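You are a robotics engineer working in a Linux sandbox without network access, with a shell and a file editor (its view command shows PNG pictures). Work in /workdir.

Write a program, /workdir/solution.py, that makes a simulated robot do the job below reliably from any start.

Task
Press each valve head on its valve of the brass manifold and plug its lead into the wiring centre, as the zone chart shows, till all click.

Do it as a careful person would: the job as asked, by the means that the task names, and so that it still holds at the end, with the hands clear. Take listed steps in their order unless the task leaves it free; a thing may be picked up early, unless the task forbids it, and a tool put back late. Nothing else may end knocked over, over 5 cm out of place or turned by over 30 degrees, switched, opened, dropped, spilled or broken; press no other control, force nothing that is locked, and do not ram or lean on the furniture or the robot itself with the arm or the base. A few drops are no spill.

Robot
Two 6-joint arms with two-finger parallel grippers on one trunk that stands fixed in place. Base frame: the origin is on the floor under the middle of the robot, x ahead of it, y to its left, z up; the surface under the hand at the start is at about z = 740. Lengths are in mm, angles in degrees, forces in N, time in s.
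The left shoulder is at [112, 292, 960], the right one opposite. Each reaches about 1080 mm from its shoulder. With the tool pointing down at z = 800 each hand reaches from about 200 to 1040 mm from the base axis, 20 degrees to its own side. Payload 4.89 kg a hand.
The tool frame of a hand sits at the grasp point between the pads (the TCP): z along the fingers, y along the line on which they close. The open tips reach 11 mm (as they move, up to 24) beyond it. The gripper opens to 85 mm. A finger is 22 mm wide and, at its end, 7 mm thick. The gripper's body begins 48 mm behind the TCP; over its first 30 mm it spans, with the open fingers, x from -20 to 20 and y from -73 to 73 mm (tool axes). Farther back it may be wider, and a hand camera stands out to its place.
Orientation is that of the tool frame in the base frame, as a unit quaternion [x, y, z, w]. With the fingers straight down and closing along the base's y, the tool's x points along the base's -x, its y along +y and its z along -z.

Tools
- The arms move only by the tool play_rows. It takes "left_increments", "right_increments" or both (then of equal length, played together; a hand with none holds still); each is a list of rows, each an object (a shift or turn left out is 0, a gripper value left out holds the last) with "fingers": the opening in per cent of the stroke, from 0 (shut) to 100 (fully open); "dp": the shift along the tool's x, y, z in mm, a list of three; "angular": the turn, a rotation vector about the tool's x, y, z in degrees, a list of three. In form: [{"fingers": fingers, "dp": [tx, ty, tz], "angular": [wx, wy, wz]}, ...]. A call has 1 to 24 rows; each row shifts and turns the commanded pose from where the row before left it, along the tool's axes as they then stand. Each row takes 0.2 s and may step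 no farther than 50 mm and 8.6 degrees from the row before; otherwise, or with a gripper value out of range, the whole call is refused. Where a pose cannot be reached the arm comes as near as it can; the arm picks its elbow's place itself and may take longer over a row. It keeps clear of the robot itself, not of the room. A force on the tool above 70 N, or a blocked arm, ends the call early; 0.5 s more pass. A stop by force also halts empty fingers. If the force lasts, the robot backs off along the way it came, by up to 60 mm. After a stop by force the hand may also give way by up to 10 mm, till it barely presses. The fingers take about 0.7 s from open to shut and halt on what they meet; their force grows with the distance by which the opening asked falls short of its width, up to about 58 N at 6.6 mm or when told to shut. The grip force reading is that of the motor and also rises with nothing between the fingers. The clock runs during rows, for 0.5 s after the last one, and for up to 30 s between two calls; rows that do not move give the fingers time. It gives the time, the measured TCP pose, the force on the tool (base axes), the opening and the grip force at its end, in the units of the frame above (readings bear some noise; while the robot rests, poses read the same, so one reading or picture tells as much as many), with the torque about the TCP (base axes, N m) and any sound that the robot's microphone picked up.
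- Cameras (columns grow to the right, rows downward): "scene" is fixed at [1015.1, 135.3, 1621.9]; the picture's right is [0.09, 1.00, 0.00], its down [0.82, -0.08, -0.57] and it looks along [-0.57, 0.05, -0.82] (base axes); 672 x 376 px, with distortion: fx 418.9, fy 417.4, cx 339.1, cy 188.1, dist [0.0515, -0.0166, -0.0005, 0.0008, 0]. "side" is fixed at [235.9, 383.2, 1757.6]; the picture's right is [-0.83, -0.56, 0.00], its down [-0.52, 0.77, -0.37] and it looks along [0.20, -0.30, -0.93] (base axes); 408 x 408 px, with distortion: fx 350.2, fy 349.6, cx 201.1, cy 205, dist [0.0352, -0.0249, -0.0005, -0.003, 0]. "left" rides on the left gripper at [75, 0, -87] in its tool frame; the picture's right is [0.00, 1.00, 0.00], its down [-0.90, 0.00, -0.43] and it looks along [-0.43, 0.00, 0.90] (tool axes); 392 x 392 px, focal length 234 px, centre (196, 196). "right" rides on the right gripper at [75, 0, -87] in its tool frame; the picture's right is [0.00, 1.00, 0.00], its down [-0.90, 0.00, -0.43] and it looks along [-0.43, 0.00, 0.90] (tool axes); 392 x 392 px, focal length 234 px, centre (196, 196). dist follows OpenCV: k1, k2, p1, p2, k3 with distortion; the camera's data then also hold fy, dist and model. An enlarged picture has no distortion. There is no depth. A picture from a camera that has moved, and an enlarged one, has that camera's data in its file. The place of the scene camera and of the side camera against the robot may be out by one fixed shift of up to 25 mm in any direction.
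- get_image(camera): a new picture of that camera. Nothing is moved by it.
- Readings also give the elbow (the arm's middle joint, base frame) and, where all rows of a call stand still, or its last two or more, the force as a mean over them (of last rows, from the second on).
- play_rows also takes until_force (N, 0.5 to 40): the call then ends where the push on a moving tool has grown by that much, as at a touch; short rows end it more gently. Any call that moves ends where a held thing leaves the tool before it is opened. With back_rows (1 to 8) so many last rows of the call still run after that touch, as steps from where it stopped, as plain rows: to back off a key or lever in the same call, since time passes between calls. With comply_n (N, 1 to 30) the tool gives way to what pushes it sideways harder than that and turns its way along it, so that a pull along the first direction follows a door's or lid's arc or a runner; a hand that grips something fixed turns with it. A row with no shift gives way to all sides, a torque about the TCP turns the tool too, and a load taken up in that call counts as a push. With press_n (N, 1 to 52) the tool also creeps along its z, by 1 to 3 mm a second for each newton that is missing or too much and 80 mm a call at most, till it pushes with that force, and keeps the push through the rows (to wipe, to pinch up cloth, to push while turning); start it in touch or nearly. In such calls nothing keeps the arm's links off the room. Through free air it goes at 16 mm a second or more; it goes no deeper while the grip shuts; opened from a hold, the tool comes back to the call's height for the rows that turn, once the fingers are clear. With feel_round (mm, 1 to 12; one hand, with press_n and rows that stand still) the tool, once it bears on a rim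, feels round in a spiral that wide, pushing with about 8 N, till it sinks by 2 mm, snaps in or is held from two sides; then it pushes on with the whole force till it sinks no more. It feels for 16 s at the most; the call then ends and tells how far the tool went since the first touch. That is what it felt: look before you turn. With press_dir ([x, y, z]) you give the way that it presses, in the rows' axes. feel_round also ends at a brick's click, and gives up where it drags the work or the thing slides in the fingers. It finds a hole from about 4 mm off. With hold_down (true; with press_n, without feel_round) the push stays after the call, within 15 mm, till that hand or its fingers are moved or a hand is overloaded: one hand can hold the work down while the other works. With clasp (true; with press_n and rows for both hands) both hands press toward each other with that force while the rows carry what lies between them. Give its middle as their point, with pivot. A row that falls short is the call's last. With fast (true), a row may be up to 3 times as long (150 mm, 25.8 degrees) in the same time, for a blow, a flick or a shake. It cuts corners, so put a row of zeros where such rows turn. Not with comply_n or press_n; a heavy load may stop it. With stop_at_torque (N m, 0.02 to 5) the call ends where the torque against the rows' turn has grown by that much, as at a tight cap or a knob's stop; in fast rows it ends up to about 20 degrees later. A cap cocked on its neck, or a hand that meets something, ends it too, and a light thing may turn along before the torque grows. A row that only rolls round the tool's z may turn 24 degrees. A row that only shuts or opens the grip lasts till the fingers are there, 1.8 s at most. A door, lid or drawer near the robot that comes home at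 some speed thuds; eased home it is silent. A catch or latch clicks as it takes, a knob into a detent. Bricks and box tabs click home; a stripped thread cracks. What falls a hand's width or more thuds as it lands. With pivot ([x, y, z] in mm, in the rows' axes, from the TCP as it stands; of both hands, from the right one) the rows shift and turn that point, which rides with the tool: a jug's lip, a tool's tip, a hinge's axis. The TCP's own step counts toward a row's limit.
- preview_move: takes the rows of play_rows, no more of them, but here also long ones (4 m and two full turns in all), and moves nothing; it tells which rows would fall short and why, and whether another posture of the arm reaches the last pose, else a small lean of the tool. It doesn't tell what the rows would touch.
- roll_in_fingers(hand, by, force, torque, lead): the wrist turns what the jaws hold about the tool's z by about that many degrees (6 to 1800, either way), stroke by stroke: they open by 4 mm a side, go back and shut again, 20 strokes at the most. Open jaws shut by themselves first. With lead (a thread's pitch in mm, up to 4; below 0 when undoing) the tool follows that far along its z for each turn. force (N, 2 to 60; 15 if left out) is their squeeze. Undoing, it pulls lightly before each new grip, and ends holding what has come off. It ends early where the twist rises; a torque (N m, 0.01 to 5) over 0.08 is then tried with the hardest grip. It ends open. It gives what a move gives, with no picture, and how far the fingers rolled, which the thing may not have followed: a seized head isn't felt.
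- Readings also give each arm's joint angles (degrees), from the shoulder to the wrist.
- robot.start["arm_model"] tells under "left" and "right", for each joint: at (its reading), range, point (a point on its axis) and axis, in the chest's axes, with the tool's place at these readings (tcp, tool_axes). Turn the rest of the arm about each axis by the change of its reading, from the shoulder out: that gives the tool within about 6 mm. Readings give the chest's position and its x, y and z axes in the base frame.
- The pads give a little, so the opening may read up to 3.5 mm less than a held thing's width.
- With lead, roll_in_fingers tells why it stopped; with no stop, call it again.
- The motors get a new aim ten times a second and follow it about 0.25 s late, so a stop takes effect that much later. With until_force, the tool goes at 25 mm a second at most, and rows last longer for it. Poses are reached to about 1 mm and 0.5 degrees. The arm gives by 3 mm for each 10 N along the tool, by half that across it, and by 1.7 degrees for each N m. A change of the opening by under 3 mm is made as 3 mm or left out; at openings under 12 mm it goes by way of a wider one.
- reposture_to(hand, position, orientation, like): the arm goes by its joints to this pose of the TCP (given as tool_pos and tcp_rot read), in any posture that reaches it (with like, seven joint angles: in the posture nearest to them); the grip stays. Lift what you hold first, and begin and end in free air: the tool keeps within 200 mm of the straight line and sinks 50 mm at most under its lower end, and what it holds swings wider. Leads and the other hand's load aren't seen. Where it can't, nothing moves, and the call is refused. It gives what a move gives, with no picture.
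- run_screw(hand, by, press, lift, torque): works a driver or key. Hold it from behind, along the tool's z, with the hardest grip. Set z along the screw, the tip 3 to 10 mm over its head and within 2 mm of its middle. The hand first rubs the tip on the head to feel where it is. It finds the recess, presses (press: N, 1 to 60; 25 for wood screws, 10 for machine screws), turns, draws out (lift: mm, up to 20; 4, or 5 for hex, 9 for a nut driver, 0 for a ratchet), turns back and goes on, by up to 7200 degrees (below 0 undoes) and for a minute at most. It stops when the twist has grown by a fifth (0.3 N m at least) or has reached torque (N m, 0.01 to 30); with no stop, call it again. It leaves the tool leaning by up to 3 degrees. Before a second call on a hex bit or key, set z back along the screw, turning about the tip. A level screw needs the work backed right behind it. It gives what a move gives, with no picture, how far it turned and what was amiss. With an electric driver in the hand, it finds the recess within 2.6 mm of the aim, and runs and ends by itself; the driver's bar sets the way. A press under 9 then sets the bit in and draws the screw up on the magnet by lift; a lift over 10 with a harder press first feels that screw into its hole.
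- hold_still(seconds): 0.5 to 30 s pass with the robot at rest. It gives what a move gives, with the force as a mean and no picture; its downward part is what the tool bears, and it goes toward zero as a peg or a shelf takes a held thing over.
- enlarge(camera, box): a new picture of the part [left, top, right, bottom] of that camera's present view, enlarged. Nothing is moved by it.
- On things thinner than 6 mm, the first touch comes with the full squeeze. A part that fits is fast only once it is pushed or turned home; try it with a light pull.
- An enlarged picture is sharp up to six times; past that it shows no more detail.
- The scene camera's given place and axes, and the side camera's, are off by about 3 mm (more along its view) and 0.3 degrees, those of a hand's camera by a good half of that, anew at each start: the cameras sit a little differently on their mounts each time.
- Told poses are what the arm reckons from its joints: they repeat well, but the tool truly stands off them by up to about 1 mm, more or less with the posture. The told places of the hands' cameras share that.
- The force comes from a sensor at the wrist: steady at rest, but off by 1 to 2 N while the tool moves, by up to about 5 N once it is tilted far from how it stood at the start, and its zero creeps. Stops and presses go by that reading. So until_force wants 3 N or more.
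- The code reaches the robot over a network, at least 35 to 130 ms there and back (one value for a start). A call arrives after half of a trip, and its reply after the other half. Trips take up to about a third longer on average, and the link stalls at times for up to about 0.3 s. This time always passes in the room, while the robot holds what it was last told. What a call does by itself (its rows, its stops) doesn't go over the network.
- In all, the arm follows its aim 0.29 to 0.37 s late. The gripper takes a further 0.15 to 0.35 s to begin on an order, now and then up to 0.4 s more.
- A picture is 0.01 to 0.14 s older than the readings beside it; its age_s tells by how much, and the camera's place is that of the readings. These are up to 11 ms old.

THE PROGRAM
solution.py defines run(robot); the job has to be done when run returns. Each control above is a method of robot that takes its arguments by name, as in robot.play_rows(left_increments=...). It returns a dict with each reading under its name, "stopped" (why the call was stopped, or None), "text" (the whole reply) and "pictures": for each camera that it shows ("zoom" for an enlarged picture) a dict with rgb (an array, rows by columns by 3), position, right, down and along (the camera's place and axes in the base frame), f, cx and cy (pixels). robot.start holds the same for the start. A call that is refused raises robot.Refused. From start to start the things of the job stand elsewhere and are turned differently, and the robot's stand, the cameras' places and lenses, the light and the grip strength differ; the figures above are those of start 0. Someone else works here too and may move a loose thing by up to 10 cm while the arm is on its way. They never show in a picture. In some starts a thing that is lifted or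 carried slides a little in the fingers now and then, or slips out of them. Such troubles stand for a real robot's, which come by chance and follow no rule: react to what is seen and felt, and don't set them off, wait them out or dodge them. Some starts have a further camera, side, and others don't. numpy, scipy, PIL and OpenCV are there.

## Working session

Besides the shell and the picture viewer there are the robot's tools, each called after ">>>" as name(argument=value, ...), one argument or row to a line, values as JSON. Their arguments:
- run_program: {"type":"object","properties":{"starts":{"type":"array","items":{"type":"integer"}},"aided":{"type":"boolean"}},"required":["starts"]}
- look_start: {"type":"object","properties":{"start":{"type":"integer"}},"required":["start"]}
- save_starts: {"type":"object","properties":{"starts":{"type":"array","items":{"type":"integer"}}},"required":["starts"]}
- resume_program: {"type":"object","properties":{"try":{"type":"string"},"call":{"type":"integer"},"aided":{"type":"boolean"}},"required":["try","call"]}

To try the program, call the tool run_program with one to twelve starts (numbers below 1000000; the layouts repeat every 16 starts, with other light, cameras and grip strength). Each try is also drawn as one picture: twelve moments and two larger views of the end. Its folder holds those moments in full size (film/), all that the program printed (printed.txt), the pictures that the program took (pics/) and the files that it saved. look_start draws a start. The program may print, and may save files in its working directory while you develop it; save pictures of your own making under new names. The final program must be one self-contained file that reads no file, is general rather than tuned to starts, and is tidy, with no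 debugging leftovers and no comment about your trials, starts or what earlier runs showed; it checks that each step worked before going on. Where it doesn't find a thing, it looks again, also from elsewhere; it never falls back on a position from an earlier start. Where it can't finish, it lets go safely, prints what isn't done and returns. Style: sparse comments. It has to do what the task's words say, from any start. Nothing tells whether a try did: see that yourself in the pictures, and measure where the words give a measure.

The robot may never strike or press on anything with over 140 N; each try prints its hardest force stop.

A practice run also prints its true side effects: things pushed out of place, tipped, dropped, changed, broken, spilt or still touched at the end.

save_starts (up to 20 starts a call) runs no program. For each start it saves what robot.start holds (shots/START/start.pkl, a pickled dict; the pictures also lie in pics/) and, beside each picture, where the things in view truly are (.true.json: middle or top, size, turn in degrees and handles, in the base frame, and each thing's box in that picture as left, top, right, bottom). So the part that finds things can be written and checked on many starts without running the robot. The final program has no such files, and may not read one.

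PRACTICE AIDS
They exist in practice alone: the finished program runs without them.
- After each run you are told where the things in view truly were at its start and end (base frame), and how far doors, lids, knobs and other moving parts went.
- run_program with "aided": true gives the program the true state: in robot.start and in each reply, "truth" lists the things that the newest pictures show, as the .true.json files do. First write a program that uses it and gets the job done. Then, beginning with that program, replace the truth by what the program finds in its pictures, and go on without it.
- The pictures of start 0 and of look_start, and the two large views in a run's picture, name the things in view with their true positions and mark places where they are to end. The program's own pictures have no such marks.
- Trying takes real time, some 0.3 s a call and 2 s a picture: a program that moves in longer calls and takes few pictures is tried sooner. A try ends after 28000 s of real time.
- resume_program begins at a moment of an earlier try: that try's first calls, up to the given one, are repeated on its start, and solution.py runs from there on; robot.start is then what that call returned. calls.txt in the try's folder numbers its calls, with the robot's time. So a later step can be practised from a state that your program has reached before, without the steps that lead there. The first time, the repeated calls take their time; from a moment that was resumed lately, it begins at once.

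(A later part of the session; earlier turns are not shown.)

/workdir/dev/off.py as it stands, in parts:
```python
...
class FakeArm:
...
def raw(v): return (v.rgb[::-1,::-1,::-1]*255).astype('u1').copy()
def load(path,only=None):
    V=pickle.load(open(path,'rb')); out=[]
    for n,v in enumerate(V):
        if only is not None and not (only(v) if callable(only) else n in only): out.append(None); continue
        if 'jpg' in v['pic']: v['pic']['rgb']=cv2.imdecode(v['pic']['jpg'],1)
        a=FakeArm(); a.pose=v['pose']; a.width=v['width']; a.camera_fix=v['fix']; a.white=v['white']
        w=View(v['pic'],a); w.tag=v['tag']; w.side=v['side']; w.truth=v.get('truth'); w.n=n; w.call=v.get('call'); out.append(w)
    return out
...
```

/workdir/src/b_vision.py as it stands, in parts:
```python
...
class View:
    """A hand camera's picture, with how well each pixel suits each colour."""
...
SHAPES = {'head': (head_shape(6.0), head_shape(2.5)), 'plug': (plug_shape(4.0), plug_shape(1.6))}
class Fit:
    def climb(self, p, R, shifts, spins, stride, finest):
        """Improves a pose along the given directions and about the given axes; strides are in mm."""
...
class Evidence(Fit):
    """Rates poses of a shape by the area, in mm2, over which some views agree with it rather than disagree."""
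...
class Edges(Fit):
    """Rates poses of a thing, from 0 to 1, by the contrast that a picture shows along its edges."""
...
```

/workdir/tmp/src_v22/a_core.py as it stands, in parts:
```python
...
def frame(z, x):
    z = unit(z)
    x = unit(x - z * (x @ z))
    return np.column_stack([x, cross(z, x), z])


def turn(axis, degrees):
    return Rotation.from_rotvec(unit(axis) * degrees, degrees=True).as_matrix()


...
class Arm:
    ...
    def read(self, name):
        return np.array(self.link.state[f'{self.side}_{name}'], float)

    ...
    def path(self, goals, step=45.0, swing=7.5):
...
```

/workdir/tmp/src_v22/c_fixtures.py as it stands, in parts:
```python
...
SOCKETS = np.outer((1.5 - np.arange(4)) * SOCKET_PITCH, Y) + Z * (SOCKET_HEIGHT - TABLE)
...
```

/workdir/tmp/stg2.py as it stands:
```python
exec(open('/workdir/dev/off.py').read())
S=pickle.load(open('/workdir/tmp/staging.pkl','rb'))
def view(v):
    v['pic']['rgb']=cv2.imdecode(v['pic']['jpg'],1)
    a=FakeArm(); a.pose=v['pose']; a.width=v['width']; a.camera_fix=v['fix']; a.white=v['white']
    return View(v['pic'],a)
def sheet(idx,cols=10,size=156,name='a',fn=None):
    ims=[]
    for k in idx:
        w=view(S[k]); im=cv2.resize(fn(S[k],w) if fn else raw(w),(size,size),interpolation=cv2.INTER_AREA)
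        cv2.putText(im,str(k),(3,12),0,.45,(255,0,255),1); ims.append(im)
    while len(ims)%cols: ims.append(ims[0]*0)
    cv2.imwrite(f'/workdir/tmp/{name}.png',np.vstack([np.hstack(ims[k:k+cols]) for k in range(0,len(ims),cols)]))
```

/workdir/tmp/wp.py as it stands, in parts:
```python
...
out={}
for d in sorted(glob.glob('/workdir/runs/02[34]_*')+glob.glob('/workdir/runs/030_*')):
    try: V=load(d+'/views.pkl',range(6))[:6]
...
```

View /workdir/tmp/a.png

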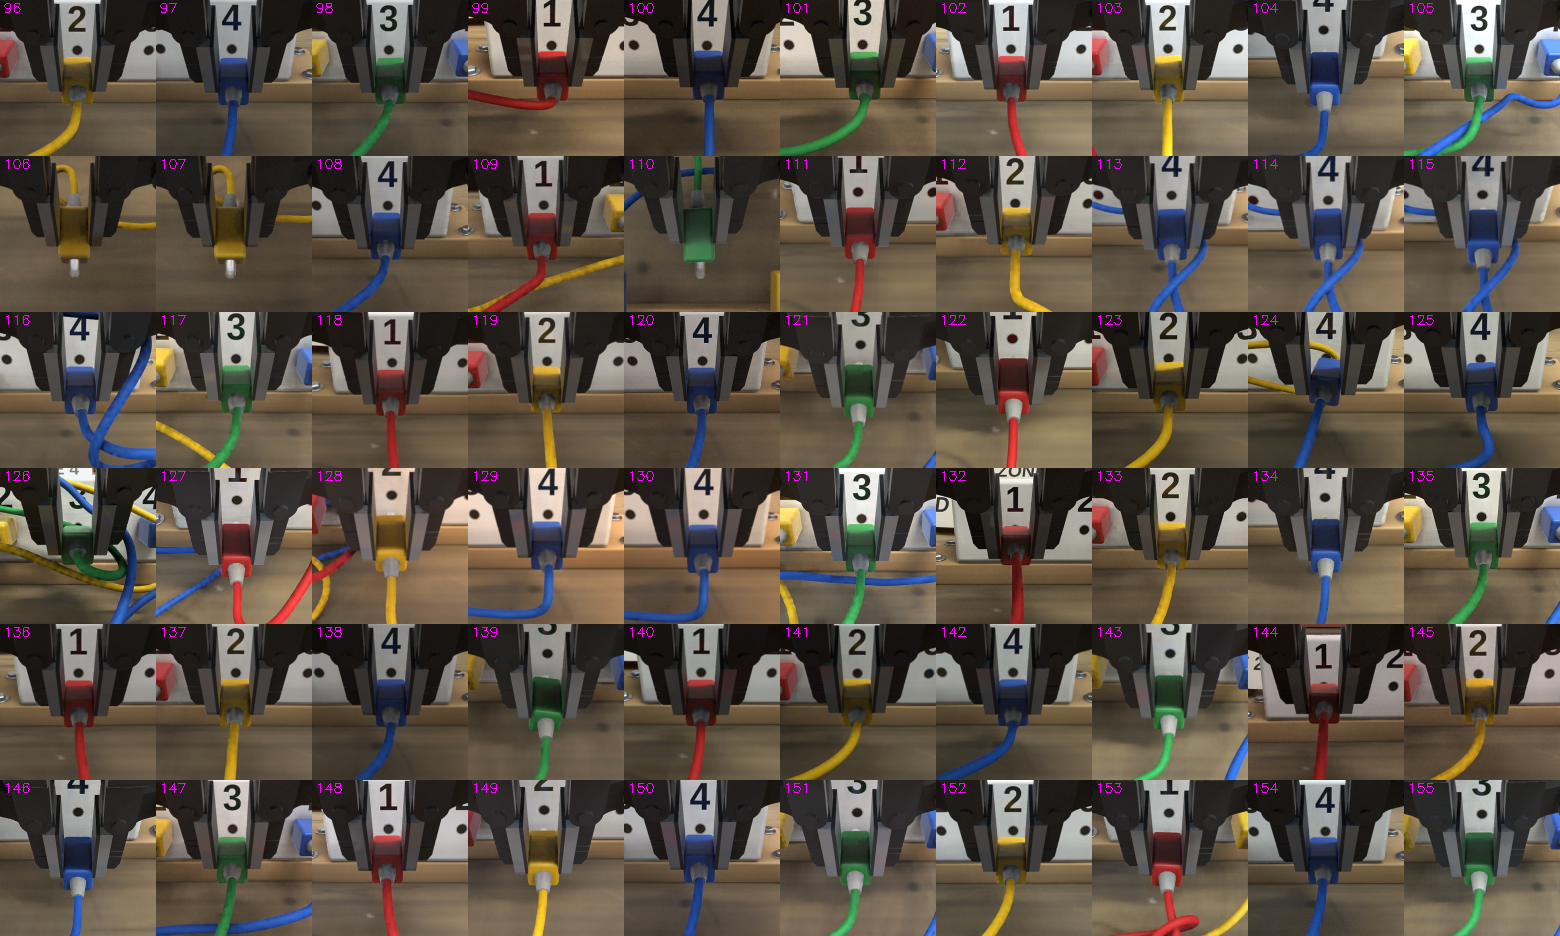

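```bash
cd /workdir && cat tmp/insp.py; cat src/c_fixtures.py
```

```text
exec(open('/workdir/dev/off.py').read())
import re
for d in sorted(glob.glob('/workdir/runs/018_*')+glob.glob('/workdir/runs/020_*')+glob.glob('/workdir/runs/016_*')):
    V=load(d+'/views.pkl',lambda v:'inspect' in v['tag'])
    V=[v for v in V if v is not None and v.side=='right'][-2:]
    if len(V)<2: continue
    log=open(d+'/log.txt').read()
    l=[l for l in log.split('\n') if l.startswith('__init__')][0]
    nums=[float(x) for x in re.findall(r'-?\d+\.?\d*',l.split('v',1)[1].split(' ',1)[1].replace('array','').replace('float64',''))]
    box=np.array(nums[3:6]); R=turn(Z,nums[11]); out=[]
    T={}
    for v in pickle.load(open(d+'/views.pkl','rb')): T.update(v['truth'])
    for c,k in zip(('red','yellow','green','blue'),range(4)):
        p=box+R@SOCKETS[k]-R[:,0]*14; Rp=frame(R[:,0],Z)
        ev=Evidence(V,SHAPES['plug'][1],c,p,[])
        seen=ev.climb(p,Rp,[R[:,0]],[],2,.1)[0]
        out.append('%5.1f(%.0f)'%((seen-p)[0],T[c+' zone plug']['centre'][0]-T['red valve head']['centre'][0]))
    pr=[l for l in log.split('\n') if l.startswith('press')]
    print(d[-11:],*out,[re.search(r'F \[\s*(\S+)',l).group(1) for l in log.split('\n') if 'heard' in l and 'snap' in l and 'F [' in l][:0],[l.split('[')[1].split()[0] for l in log.split('\n') if 'heard' in l and 'snap' in l][-4:])
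# ---------------------------------------------------------------- manifold, wiring centre and chart

VALVES = np.outer((1.5 - np.arange(4)) * VALVE_PITCH, Y) + Z * (VALVE_TOP - TABLE)
SOCKETS = np.outer((1.5 - np.arange(4)) * SOCKET_PITCH, Y) + Z * (SOCKET_HEIGHT - TABLE)
BOX_DEPTH, BOX_HALF = 75.0, 120.0
CHART_HALF = np.array([150.0, 210.0])
CHART_TILT, CHART_MIDDLE = turn(Y, -60), TABLE + 139


def valve_shape(step, offsets=(np.zeros(3),)):
    disc = lathe('white', (VALVE_RADIUS - 2, 0), (0, 0), step) + lathe('white', (VALVE_RADIUS, -2), (VALVE_RADIUS - 2, 0), step)
    rim = lathe('not white', (VALVE_RADIUS + 10, -8), (VALVE_RADIUS + 3, -8), step, 0.7)
    return Shape(step, *(moved(disc + rim, offset) for offset in offsets))


def box_shape(step):
    top = BOX_TOP - TABLE
    return Shape(step, block('white', (0, -BOX_HALF, BOARD_TOP - TABLE), (BOX_DEPTH, BOX_HALF, top), step),
                 band('not white', BOX_DEPTH / 2 + 14, BOX_HALF + 6, 20, top / 2, step, 1.0, BOX_DEPTH / 2))


def chart_shape(step):
    face = level_grid((step / 2, step / 2), *CHART_HALF, step, 0.0)
    return Shape(step, patches('white', face, Z, step ** 2), band('not white', *CHART_HALF, 2 * step, 0.0, step, 2.0))


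def chart_corners(p, R):
    return p + box_corners((*-CHART_HALF, 0), (*CHART_HALF, 0)) @ R.T


def find_fixed(name, views, make, steps, middle, tilt=np.eye(3), claimed=()):
    """Searches the bench about middle for a large thing that roughly faces the robot; gives its place and axes."""
    evidence = Evidence(views, make(steps[0]), claimed=claimed)
    places = level_grid(middle, 280, 480, steps[0] * 1.2, middle[2]).reshape(-1, 3)
    best = []
    for yaw in range(-24, 25, 8):
        R = turn(Z, yaw) @ tilt
        scores = evidence.rate(places, np.broadcast_to(R, (len(places), 3, 3)))
        best.append(evidence.climb(places[np.argmax(scores)], R, [X, Y], [Z / 100], steps[0] / 2, 1))
    p, R, _ = max(best, key=lambda fit: fit[2])
    evidence = Evidence(views, make(steps[1]), claimed=claimed)
    p, R, _ = evidence.climb(p, R, [X, Y], [Z / 100], 2, 0.2)
    if evidence.match(p, R) < 0.35:
        raise Setback(f'the {name} is not to be seen')
    return p, R


def flatten(view, corner, across, down, size, scale):
    """A flat patch of the scene, seen square on: its brightness, and where that can be trusted."""
    columns, rows = np.meshgrid(*(np.arange(0.5, extent * scale) / scale for extent in size))
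    points = corner + columns[..., None] * across + rows[..., None] * down
    return view.sample(view.shades['value'], points), points


def ink(value, reach):
    """How much darker than the paper about it each pixel is, from 0 to 1."""
    paper = cv2.morphologyEx(cv2.GaussianBlur(value, (0, 0), 1), cv2.MORPH_CLOSE, np.ones((reach, reach), np.uint8))
    return np.clip(1 - value / np.maximum(paper, 0.05), 0, 1)


def marks(dark, least_height):
    """The boxes (left, top, right, bottom) of the letters in a strip, from left to right."""
    mask = (dark > 0.5 * np.percentile(dark, 99)).astype(np.uint8)
    boxes = [(x, y, x + w, y + h) for x, y, w, h, _ in cv2.connectedComponentsWithStats(mask)[2][1:]
             if h >= least_height and x > 0 and x + w < mask.shape[1]]
    return np.array(sorted(boxes)).reshape(-1, 4)


def cut_out(dark, boxes):
    (left, top), (right, bottom) = boxes[:, :2].min(axis=0), boxes[:, 2:].max(axis=0)
    return dark[top:bottom, left:right]


def likeness(word, sign):
    """How well a word, at its best size and place, agrees with the part of a sign that is in sight."""
    dark, in_sight = sign
    rows, columns, best = *dark.shape, 0.0
    for height in rows * np.geomspace(0.2, 0.8, 40):
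        width = height * word.shape[1] / word.shape[0]
        if width < columns:
            scaled = cv2.resize(word, (round(width), round(height)), interpolation=cv2.INTER_AREA)
            sheet = np.pad(scaled, [((outer - inner) // 2 + 14,) * 2 for outer, inner in zip(dark.shape, scaled.shape)])
            blurred = (cv2.GaussianBlur(image, (0, 0), 1.5) for image in (sheet, dark))
            scores = cv2.matchTemplate(*blurred, cv2.TM_CCOEFF_NORMED, mask=in_sight)
            best = max(best, np.where(abs(scores) < 1, scores, 0).max())
    return best


def pair_up(table):
    """For each word, the index of the sign that reads the same, from a table of their likenesses."""
    orders = sorted(itertools.permutations(range(4)), key=lambda order: -table[range(4), order].sum())
    best, next_best = (table[range(4), order].sum() for order in orders[:2])
    if best < 2.4 or best - next_best < 0.2:
        raise Setback('the writing is not clear')
    return list(orders[0])


def read_chart(view, p, R):
    """The room word and the zone digit that the chart gives for each colour."""
    value, points = flatten(view, p + R @ [*CHART_HALF, 0], -R[:, 1], -R[:, 0], 2 * CHART_HALF[::-1], 2)
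    dark, rows = ink(value, 25), {}
    for colour in COLOURS:
        dot = cv2.blur(view.sample(view.shades[colour], points)[:, :200], (41, 41))
        if dot.max() < 0.6:
            raise Setback('the chart is not to be seen')
        row = int(np.nonzero(dot > 0.8 * dot.max())[0].mean())
        strip = dark[max(row - 42, 0):row + 42]
        letters = marks(strip, 18)
        if len(letters) < 3:
            raise Setback('the chart is not to be seen')
        words = np.split(letters, np.nonzero(letters[1:, 0] - letters[:-1, 2] > 24)[0] + 1)
        room = min(words, key=lambda word: abs(word[0, 0] + word[-1, 2] - strip.shape[1]))
        rows[colour] = cut_out(strip, room), cut_out(strip, letters[-1:])
    return rows


def read_sign(view, middle, R, size):
    """The ink on a sign that faces the robot, and where its paper is in sight."""
    value, points = flatten(view, middle + R @ [0, size[0] / 2, size[1] / 2], -R[:, 1], -Z, size, 4)
    white = view.sample(view.shades['white'] * view.clear, points) > 0.5
    paper = (white & (value > 0.6 * np.percentile(value, 95))).astype(np.uint8)
    paper = cv2.erode(cv2.morphologyEx(paper, cv2.MORPH_CLOSE, np.ones((21, 21), np.uint8)), np.ones((5, 5), np.uint8))
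    lead = (view.sample(sum(view.shades[colour] for colour in COLOURS), points) > 0.5) & (value > 0.3)
    in_sight = paper * (1 - cv2.dilate(lead.astype(np.uint8), np.ones((7, 7), np.uint8)))
    return ink(value, 25) * in_sight, in_sight


def sight_socket(view, socket, R, slack):
    """The middle of the round hole near socket, or None."""
    value, points = flatten(view, socket + R @ [0, slack + 8, slack + 8], -R[:, 1], -Z, (2 * slack + 16,) * 2, 5)
    dark = ink(value, 51)
    hole = (np.hypot(*np.mgrid[-27:28, -27:28]) < 17).astype(np.float32)
    _, likeness, _, (column, row) = cv2.minMaxLoc(cv2.matchTemplate(dark, hole, cv2.TM_CCOEFF_NORMED))
    patch = np.s_[row:row + 55, column:column + 55]
    if likeness < 0.65 or dark[patch].max() < 0.3:
        return None
    weights = ramp(dark[patch] / dark[patch].max(), 0.3, 0.6)
    middle = np.tensordot(weights, points[patch], 2) / weights.sum()
    return view.on_level(view.project(middle), SOCKET_HEIGHT)


def fit_row(spots, layout):
    """The place and axes of a fixture from the sighted spots, by index, of a row on it."""
    if len(spots) < 3:
        raise Setback('too little of a row is to be seen')
    seen, known = np.array(list(spots.values())), layout[list(spots)]
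    R = turn(Z, bearing(((seen - seen.mean(axis=0)) * (known - known.mean(axis=0))[:, 1:2]).sum(axis=0)) - 90)
    p = at_height((seen - known @ R.T).mean(axis=0), TABLE)
    if np.abs(seen - p - known @ R.T).max() > 2.5:
        raise Setback('the row does not fit')
    return p, R


def find_edge(view, near):
    """The x at which the bench's front edge runs."""
    grid = level_grid((near[0], view.place[1]), 130, 200, 2.0, TABLE)
    wooden = view.sample(view.shades['wood'], grid).mean(axis=1)
    steps = np.cumsum(0.4 - wooden)
    return grid[np.argmax(steps), 0, 0]


def persist(step):
    """Repeats a step from other viewpoints till it works."""
    for offset in VIEWPOINTS:
        try:
            return step(*offset)
        except Setback as setback:
            reason = setback
    raise reason


class Bench:
    """The fixed things on the bench, and the valve and the socket that belong to each colour."""

    def __init__(self, link):
        self.link, self.readings = link, np.zeros((2, 4, 4))
        self.manifold, self.box, self.chart, self.edge = persist(self.find_fixtures)
        self.tune(link.left, self.manifold[0])
        self.manifold = persist(self.measure_manifold)
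        self.tune(link.right, self.box[0])
        self.box = persist(self.measure_box)
        self.valves, self.sockets = persist(self.read_assignment)
        self.lay_out()

    def find_fixtures(self, back, aside, up):
        views = self.link.scan([np.array([500.0, y, TABLE]) for y in (300, 80, -80, -300)], 2 * back, 480 + up, aside)
        ahead = self.link.scan([np.array([400.0, y, TABLE]) for y in (100, -100)], back, 430 + up, aside, lean=45)
        for arm in self.link.arms:
            arm.white = white_point([view for view in views + ahead if view.arm is arm])
        chart = find_fixed('chart', ahead, chart_shape, (24, 10), (850, 0, CHART_MIDDLE), CHART_TILT)
        claimed, middle = [('white', chart_corners(*chart))], (650, 0, TABLE)
        manifold = find_fixed('manifold', views, lambda step: valve_shape(step, VALVES), (8, 3), middle, claimed=claimed)
        box = find_fixed('wiring centre', views, box_shape, (16, 5), middle, claimed=claimed)
        front = np.array([manifold[0][0] - 330, 0, TABLE])
        return manifold, box, chart, find_edge(self.link.scan([front + Y * 150], -40, 400 + up, aside, lean=-20)[0], front)

    def tune(self, arm, fixture):
        self.link.use(arm)
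        middle = fixture - X * 170
        views = [arm.peer(middle, back, up, yaw=yaw)
                 for back, up, yaw in ((100, 270, 85), (190, 330, 0), (60, 200, 0), (-20, 290, 0), (100, 270, -85))]
        arm.camera_fix = calibrate(views, middle)

    def measure_manifold(self, back, aside, up):
        arm, (p, R), spots = self.link.use(self.link.left), self.manifold, {}
        for pair in ((0, 1), (2, 3)):
            middle = p + R @ VALVES[list(pair)].mean(axis=0)
            view = arm.peer(middle, 20 + back / 2, 200 + up, aside / 2, span=150)
            evidence = Evidence([view], valve_shape(1.5), near=middle)
            for k in pair:
                spot = evidence.climb(p + R @ VALVES[k], R, [X, Y], [], 2, 0.1)[0]
                if evidence.match(spot, R) > 0.55:
                    spots[k] = spot
        return fit_row(spots, VALVES)

    def measure_box(self, back, aside, up):
        arm, (p, R), spots = self.link.use(self.link.right), self.box, {}
        for pair in ((0, 1), (2, 3)):
            view = arm.peer(p + R @ SOCKETS[list(pair)].mean(axis=0), 170 + back, 170 + up, aside, lean=15, span=130)
            sighted = {k: sight_socket(view, p + R @ SOCKETS[k], R, 8) for k in pair}
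            spots.update({k: spot for k, spot in sighted.items() if spot is not None})
        return fit_row(spots, SOCKETS)

    def read_assignment(self, back, aside, up):
        arm, (p, R), digits = self.link.use(self.link.right), self.box, []
        sockets = p + SOCKETS @ R.T
        for pair in (sockets[:2], sockets[2:]):
            view = arm.peer(pair.mean(axis=0) + Z * 20, 190 + back, 130 + up, aside, lean=25, span=130)
            digits += [read_sign(view, socket + Z * 21, R, (32, 26)) for socket in pair]

        arm, (p, R), labels = self.link.use(self.link.left), self.manifold, []
        valves = p + VALVES @ R.T
        for pair in (valves[:2], valves[2:]):
            view = arm.peer(pair.mean(axis=0) - Z * 35, 200 + back, 130 + up, aside, lean=25, span=150)
            labels += [read_sign(view, valve + R @ [-16, 0, -35], R, (62, 28)) for valve in pair]

        p, R = self.chart
        view = arm.peer(p, 430 + back, 290 + up, aside, yaw=bearing(-R[:, 2]), lean=50, span=480)
        p, R, _ = Evidence([view], chart_shape(6), near=p).climb(p, R, [X, Y], [Z / 100], 4, 0.3)
        for table, words, signs in zip(self.readings, zip(*read_chart(view, p, R).values()), (labels, digits)):
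            table += [[likeness(word, sign) for sign in signs] for word in words]
        return [dict(zip(COLOURS, places[pair_up(table)])) for places, table in zip((valves, sockets), self.readings)]

    def lay_out(self):
        """Works out what the fixed things hide in pictures, what room they take and what room they leave."""
        def part(pose, low, high):
            return pose[0] + box_corners(low, high) @ pose[1].T

        top = BOARD_TOP - TABLE
        bar = part(self.manifold, (-19, -152, top), (19, 152, 84))
        valves = part(self.manifold, (-20, -113, top), (20, 113, VALVE_TOP - TABLE))
        case = part(self.box, (0, -BOX_HALF, top), (BOX_DEPTH, BOX_HALF, BOX_TOP - TABLE))
        self.claims = [('yellow', bar), ('white', bar), ('white', valves), ('white', case)]
        self.claims += [(colour, chart_corners(*self.chart)) for colour in (*COLOURS, 'white')]
        manifold = [bar, valves, part(self.manifold, (-66, -171, 0), (66, 171, top + 1)),
                    part(self.manifold, (-38, -122, 0), (0, 122, top + 8)), part(self.manifold, (0, -105, 0), (66, 105, 60))]
        self.obstacles = [obstacle(points, self.manifold[1][:, 0]) for points in manifold]
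        self.obstacles += [obstacle(points, self.box[1][:, 0]) for points in (case, part(self.box, (-2, -151, 0), (77, 151, top + 1)))]
        for low in np.linspace(-CHART_HALF[0], CHART_HALF[0], 6)[:-1]:
            face = part(self.chart, (low - 25, -CHART_HALF[1] - 5, -60), (low + 60, CHART_HALF[1] + 5, 8))
            self.obstacles.append(obstacle(face, self.chart[1][:, 2]))
        self.obstacles.append(obstacle(box_corners((-100, -520, 0), (min(190, self.edge), 520, TABLE + 57))))
        self.middle = np.array([self.edge + 190, (self.manifold[0][1] + self.box[0][1]) / 2, TABLE])
        spots = level_grid(self.middle, 140, 400, 10.0, TABLE).reshape(-1, 3)
        self.spots = spots[spots[:, 0] < min(self.manifold[0][0], self.box[0][0]) - 70]

    def span(self, colour):
        return np.linalg.norm(self.sockets[colour] - self.valves[colour])

    def holds(self, thing):
        return bool(np.linalg.norm(thing.p - self.home(thing.kind, thing.colour)[0]) < 12)

    def home(self, kind, colour):
        """The pose of a fitted plug, or of a fitted head; a lead with far to go leaves it more toward the sockets."""
        if kind == 'plug':
            inward = self.box[1][:, 0]
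            return self.sockets[colour] - inward * PLUG_LENGTH / 2, frame(inward, Z)
        sideways = 0.7 * ramp(self.span(colour), 250, 420) * unit(self.box[0] - self.manifold[0])
        return at_height(self.valves[colour], VALVE_SEAT + HEAD_LENGTH / 2), frame(Z, sideways - self.manifold[1][:, 0])
```

```bash
cd /workdir && cat > tmp/insp2.py <<'EOF'
exec(open('/workdir/dev/off.py').read())
import re,os
D=[]
for d in sorted(glob.glob('/workdir/runs/023_*')+glob.glob('/workdir/runs/024_*')+glob.glob('/workdir/runs/030_*')):
    if not os.path.exists(d+'/views.pkl'): continue
    log=open(d+'/log.txt').read()
    l=[l for l in log.split('\n') if l.startswith('__init__')]
    if not l or 'SETBACK' in l[0]: continue
    A=pickle.load(open(d+'/views.pkl','rb'))
    A=[v for v in A if 'inspect' in v['tag'] and v['side']=='right'][-2:]
    if len(A)<2: continue
    nums=[float(x) for x in re.findall(r'-?\d+\.?\d*',l[0].split('v',1)[1].split(' ',1)[1].replace('array','').replace('float64',''))]
    D.append((os.path.basename(d),A,np.array(nums[3:6]),nums[11]))
pickle.dump(D,open('/workdir/tmp/insp.pkl','wb'))
EOF
python3 tmp/insp2.py; cat > tmp/insp3.py <<'EOF'
exec(open('/workdir/dev/off.py').read())
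D=pickle.load(open('/workdir/tmp/insp.pkl','rb'))
def view(v):
    if v['pic'].get('jpg') is not None: v['pic']['rgb']=cv2.imdecode(v['pic']['jpg'],1)
    a=FakeArm(); a.pose=v['pose']; a.width=v['width']; a.camera_fix=v['fix']; a.white=v['white']
    return View(v['pic'],a)
if __name__=='__main__':
  for name,A,box,yaw in D:
    V=[view(v) for v in A]; R=turn(Z,yaw); out=[];o2=[]
    for c,k in zip(('red','yellow','green','blue'),range(4)):
        p=box+R@SOCKETS[k]-R[:,0]*14; Rp=frame(R[:,0],Z)
        ev=Evidence(V,SHAPES['plug'][1],c,p,[])
        seen=ev.climb(p,Rp,[R[:,0]],[],2,.1)[0]
        out.append((seen-p)[0])
        e=[]
        for v in V:
            q=p
            for blur,stride in((2.0,1.0),(1.0,.4)):
                q=Edges(v,'plug',blur).climb(q,Rp,[R[:,0]],[],stride,.1)[0]
            e.append((q-p)[0])
        o2.append(np.mean(e))
    print(name,np.array(out),np.array(out)-np.median(out),' edges',np.array(o2))
EOF
python3 tmp/insp3.py
```

```text
023_start59 [-0.5  0.6  1.   1.2] [-1.3 -0.2  0.2  0.4]  edges [-1.5 -0.1  0.1 -0.2]
023_start60 [0.1 0.1 0.5 1.2] [-0.2 -0.2  0.2  0.9]  edges [-0.8 -0.8 -0.2 -0.3]
023_start61 [-0.1  0.2  0.6  1. ] [-0.6 -0.2  0.2  0.6]  edges [-1.2 -0.6 -0.4 -0.6]
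023_start62 [0.2 0.7 0.  1. ] [-0.2  0.2 -0.5  0.5]  edges [-0.5 -0.1 -1.  -0.4]
023_start64 [-0.2 -0.1  0.4  0.9] [-0.4 -0.2  0.2  0.7]  edges [-1.3 -0.6 -0.3 -0.9]
023_start65 [0.5 0.1 1.1 1. ] [-0.2 -0.6  0.4  0.2]  edges [-0.7 -0.8  0.2 -0.5]
023_start67 [0.6 0.5 0.7 1.7] [-0.1 -0.2  0.1  1.1]  edges [-0.4 -0.6 -0.2 -0.1]
023_start68 [0.5 0.1 1.  1.1] [-0.2 -0.6  0.2  0.4]  edges [-0.6 -0.8  0.4 -0.5]
023_start69 [ 0.1 -0.5  0.9  1.2] [-0.4 -1.   0.4  0.7]  edges [-0.8 -1.   0.2 -0.3]
023_start74 [0.5 0.7 1.2 1.5] [-0.5 -0.2  0.2  0.5]  edges [-0.6 -0.1  0.6 -0.2]
023_start79 [ 0.2 -0.1  0.2  1.2] [ 0.  -0.4  0.   1. ]  edges [-0.9 -0.6 -0.7 -0.5]
023_start83 [0.9 0.1 1.  1. ] [-0.1 -0.8  0.1  0.1]  edges [-0.2 -0.4  0.1 -0.4]
024_start66 [-1.  -0.4 -0.4  1.5] [-0.6  0.   0.   1.9]  edges [-2.2 -0.6 -1.8 -0.7]
024_start70 [0.5 0.2 0.6 1. ] [-0.1 -0.3  0.1  0.4]  edges [-0.6 -0.2  0.  -0.3]
024_start71 [0.1 0.2 0.7 1. ] [-0.4 -0.2  0.2  0.5]  edges [-1.  -0.1 -0.  -0.6]
024_start72 [ 0.1 -0.2  1.1  1. ] [-0.4 -0.8  0.6  0.4]  edges [-0.7 -0.5  0.2 -0.3]
024_start73 [ 0.  -1.1  0.7  1.4] [-0.4 -1.5  0.4  1. ]  edges [-1.4 -2.4  0.1 -0.5]
024_start75 [-0.2 -0.6  0.5  0.9] [-0.4 -0.7  0.4  0.7]  edges [-1.2 -1.1 -0.4 -0.6]
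024_start76 [ 0.  -0.2  0.5  0.7] [-0.2 -0.5  0.2  0.5]  edges [-0.9 -0.8 -0.2 -0.8]
024_start77 [0.5 0.5 0.7 0.9] [-0.1 -0.1  0.1  0.2]  edges [-0.4 -0.2  0.3 -0.5]
024_start78 [0.1 0.7 1.  1.4] [-0.7 -0.1  0.1  0.5]  edges [-0.7 -0.   0.2 -0.3]
024_start80 [-0.2 26.4  0.5  1.1] [-1.1 25.6 -0.3  0.3]  edges [-1.   0.7 -0.2 -0.5]
024_start99 [-0.2  0.   0.6  1.1] [-0.6 -0.3  0.3  0.8]  edges [-1.1 -1.2 -0.1 -0.4]
030_start81 [0.5 0.6 1.1 1.2] [-0.4 -0.2  0.2  0.4]  edges [-0.2 -0.   0.2 -0.3]
030_start82 [-0.6 -0.6  0.6  0.7] [-0.6 -0.6  0.6  0.7]  edges [-1.5 -1.3 -0.3 -1.3]
030_start84 [0.7 0.5 1.  1.1] [-0.1 -0.4  0.1  0.2]  edges [-0.1 -0.1  0.3 -0.3]
030_start85 [ 1.4  0.7 -1.4  1.2] [ 0.4 -0.2 -2.4  0.2]  edges [-0.6 -1.8 -3.1 -0.6]
030_start86 [-1.1  0.2  0.5  0.7] [-1.5 -0.1  0.1  0.4]  edges [-1.7 -0.9 -0.7 -1.2]
030_start87 [-0.1 -0.1  0.4  1.2] [-0.2 -0.2  0.2  1.1]  edges [-1.1 -0.6 -0.  -0.6]
030_start88 [ 0.  -0.1  0.7  0.7] [-0.4 -0.5  0.4  0.4]  edges [-0.9 -0.7  0.1 -0.3]
030_start90 [0.4 0.5 1.  1.2] [-0.4 -0.2  0.2  0.5]  edges [-0.6 -0.   0.6 -0. ]
030_start91 [-1.6 -0.7  1.1  1.5] [-1.8 -0.9  0.9  1.3]  edges [-2.9 -1.3  0.6  0. ]
030_start92 [0.1 0.  0.5 0.6] [-0.2 -0.3  0.2  0.3]  edges [-0.5 -0.4 -0.1 -0.7]
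030_start93 [0.2 0.  0.2 0.7] [ 0.  -0.2  0.   0.5]  edges [-0.4 -0.6 -0.3 -0.9]
```

```bash
cd /workdir && grep -A14 "==.*plug red" runs/030_start91/log.txt | cut -c1-170; grep -n "snap" runs/030_start91/trace.txt | grep -v "^[0-9]*:#" | cut -c1-150; python3 - <<'EOF'
__name__='x'
exec(open('/workdir/tmp/insp3.py').read())
ims=[]
for name,A,box,yaw in D:
    if name[-2:] in('91','66','73','82','59','69'):
        for v in A:
            w=view(v); im=raw(w)[100:300]; im=cv2.resize(im,None,fx=2,fy=2,interpolation=cv2.INTER_CUBIC); cv2.putText(im,name,(3,14),0,.5,(255,0,255),1); ims.append(im)
cv2.imwrite('/workdir/tmp/a.png',np.vstack([np.hstack(ims[k:k+2]) for k in (6,8,4,10)]))
EOF
```

```text
======== @529 v110 plug red
find @539 v113 red plug [ 555.7 -155.   748. ] tilt 90 ax 11 ex 0 m 0.88  
run @540 v113 [ 536.6 -158.9  768. ] left fit cost 18 open 34 tilt 42->42 goal [ 585.9 -224.5  784.4]
sight_hold @550 v115 d [-0.  0. -0.] ang 0.6 c 0.64 w 16.0 | nominal  | seen  
   heard @563 snap [-8.6  5.8  1.6]
press @566 v115 1 off [0.1 0.2 0.3] F [-22.7   9.7   2.8] 
survey @584 v119 gp [414  80 748] t90; yp [545 151 753] t82; bp [289 -59 748] t0 m0.00 
======== @584 v119 plug yellow
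find @594 v122 yellow plug [544.2 151.  752.2] tilt 83 ax 66 ex -165 m 0.87  
run @595 v122 [523.1 157.6 771.2] left lay cost 119 open 46 tilt 49->0 goal [477.1 -64.5 748. ]
sight_hold @605 v124 d [ 0.   1.  -0.7] ang 0.0 c 0.66 w 28.0 | nominal  | seen  
   stop @607 row 11 (left hand): touch [1.3 0.9 2.1]
find @620 v127 yellow plug [471.9 -30.7 748. ] tilt 90 ax -18 ex 0 m 0.85  
run @621 v127 [457.2 -25.9 772.1] left fit cost 113 open 34 tilt 30->30 goal [ 585.7 -274.5  784.4]
sight_hold @631 v129 d [ 0.3 -0.   0.6] ang 1.2 c 0.60 w 16.0 | nominal  | seen  
130:162 298 move r 1  [625.  -43.  874.9] F [-3.7 -4.6 24.7] w 41.9  snap
291:335 686 move l 1  [625.2  20.4 875.3] F [-5.4  5.3 31.6] w 42.4  snap
370:419 866 move l 1  [624.  143.8 874.9] F [-9.5  4.  29.5] w 42.9  snap
452:511 1036 move l 1  [624.8  82.1 874.5] F [-1.8  3.9 32.5] w 41.9  snap
501:563 1124 move l 1  [ 566.1 -224.4  804.6] F [-8.6  5.8  1.6] w 16.0  snap
580:647 1306 move l 1  [ 570.9 -274.4  810.1] F [-21.6   7.    3.9] w 16.0  snap
747:831 1776 move l 1  [625.2  18.8 876.2] F [-2.7  3.8 30. ] w 42.4  snap
948:1070 2262 move r 1  [ 579.4 -374.8  808.8] F [-19.9  -3.8   8.3] w 16.0  snap
997:1122 2363 move l 1  [ 570.9 -324.3  809.3] F [-10.    5.    2.5] w 16.0  snap
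```

View /workdir/tmp/a.png

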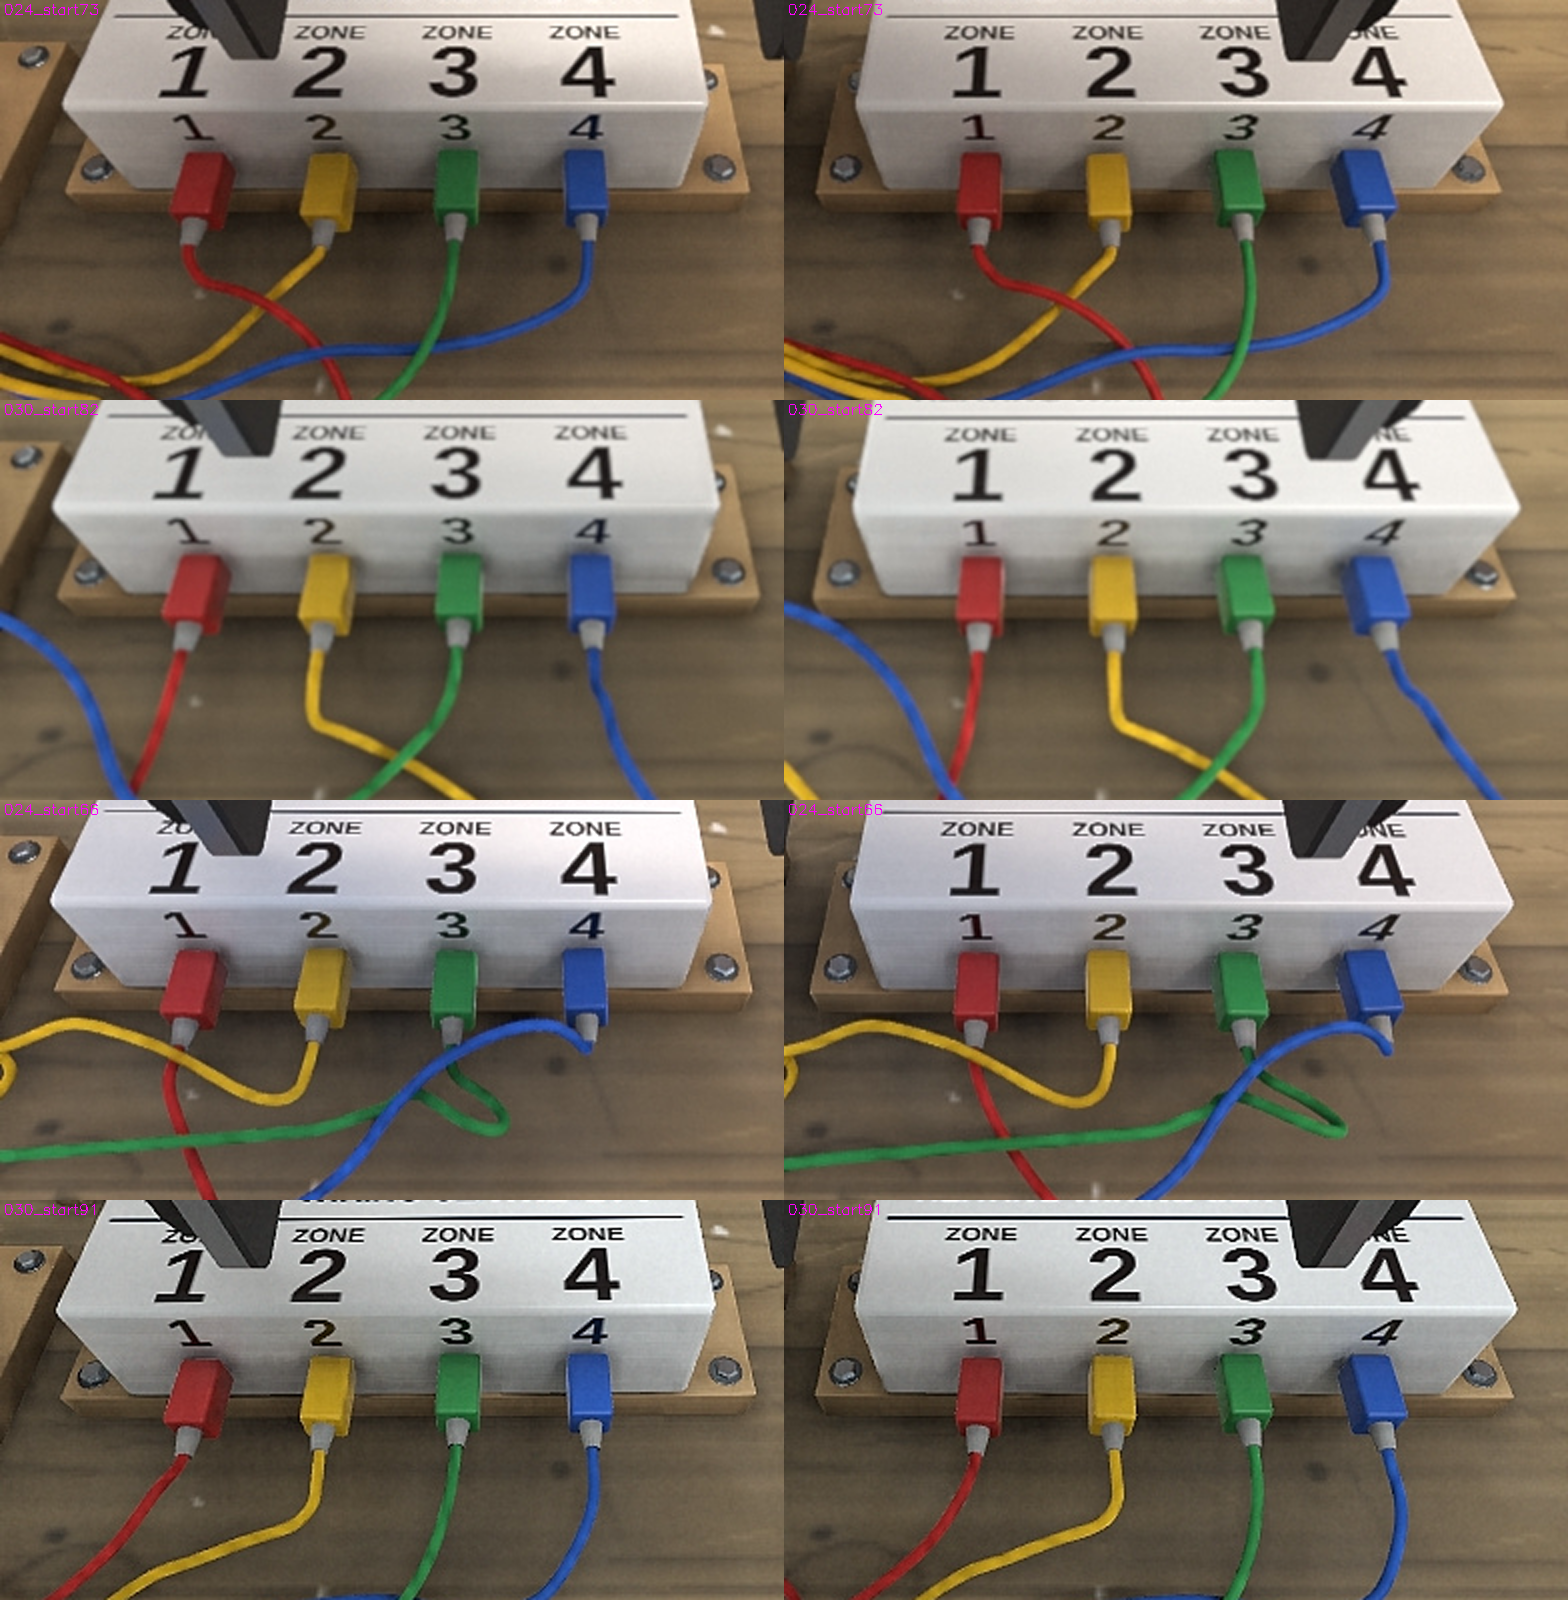

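```bash
cd /workdir && python3 - <<'EOF'
exec(open('/workdir/tmp/stg2.py').read())
ims=[]
for k in (0,1,28,29,37,42,113,124):
    s=S[k]; n=s['n']
    V=load('/workdir/runs/'+s['run']+'/views.pkl',range(n-8,n+1))
    study=[v for v in V if v is not None and 'study' in v.tag and v.f>240]
    for v in (study[-2],V[n-1],V[n]):
        im=cv2.resize(raw(v),(262,262),interpolation=cv2.INTER_AREA); cv2.putText(im,'%s %d'%(s['run'][-2:],v.n),(3,14),0,.5,(255,0,255),1); ims.append(im)
    del V
cv2.imwrite('/workdir/tmp/a.png',np.vstack([np.hstack(ims[k:k+6]) for k in range(0,len(ims),6)]))
EOF
```

```text
(no output)
```

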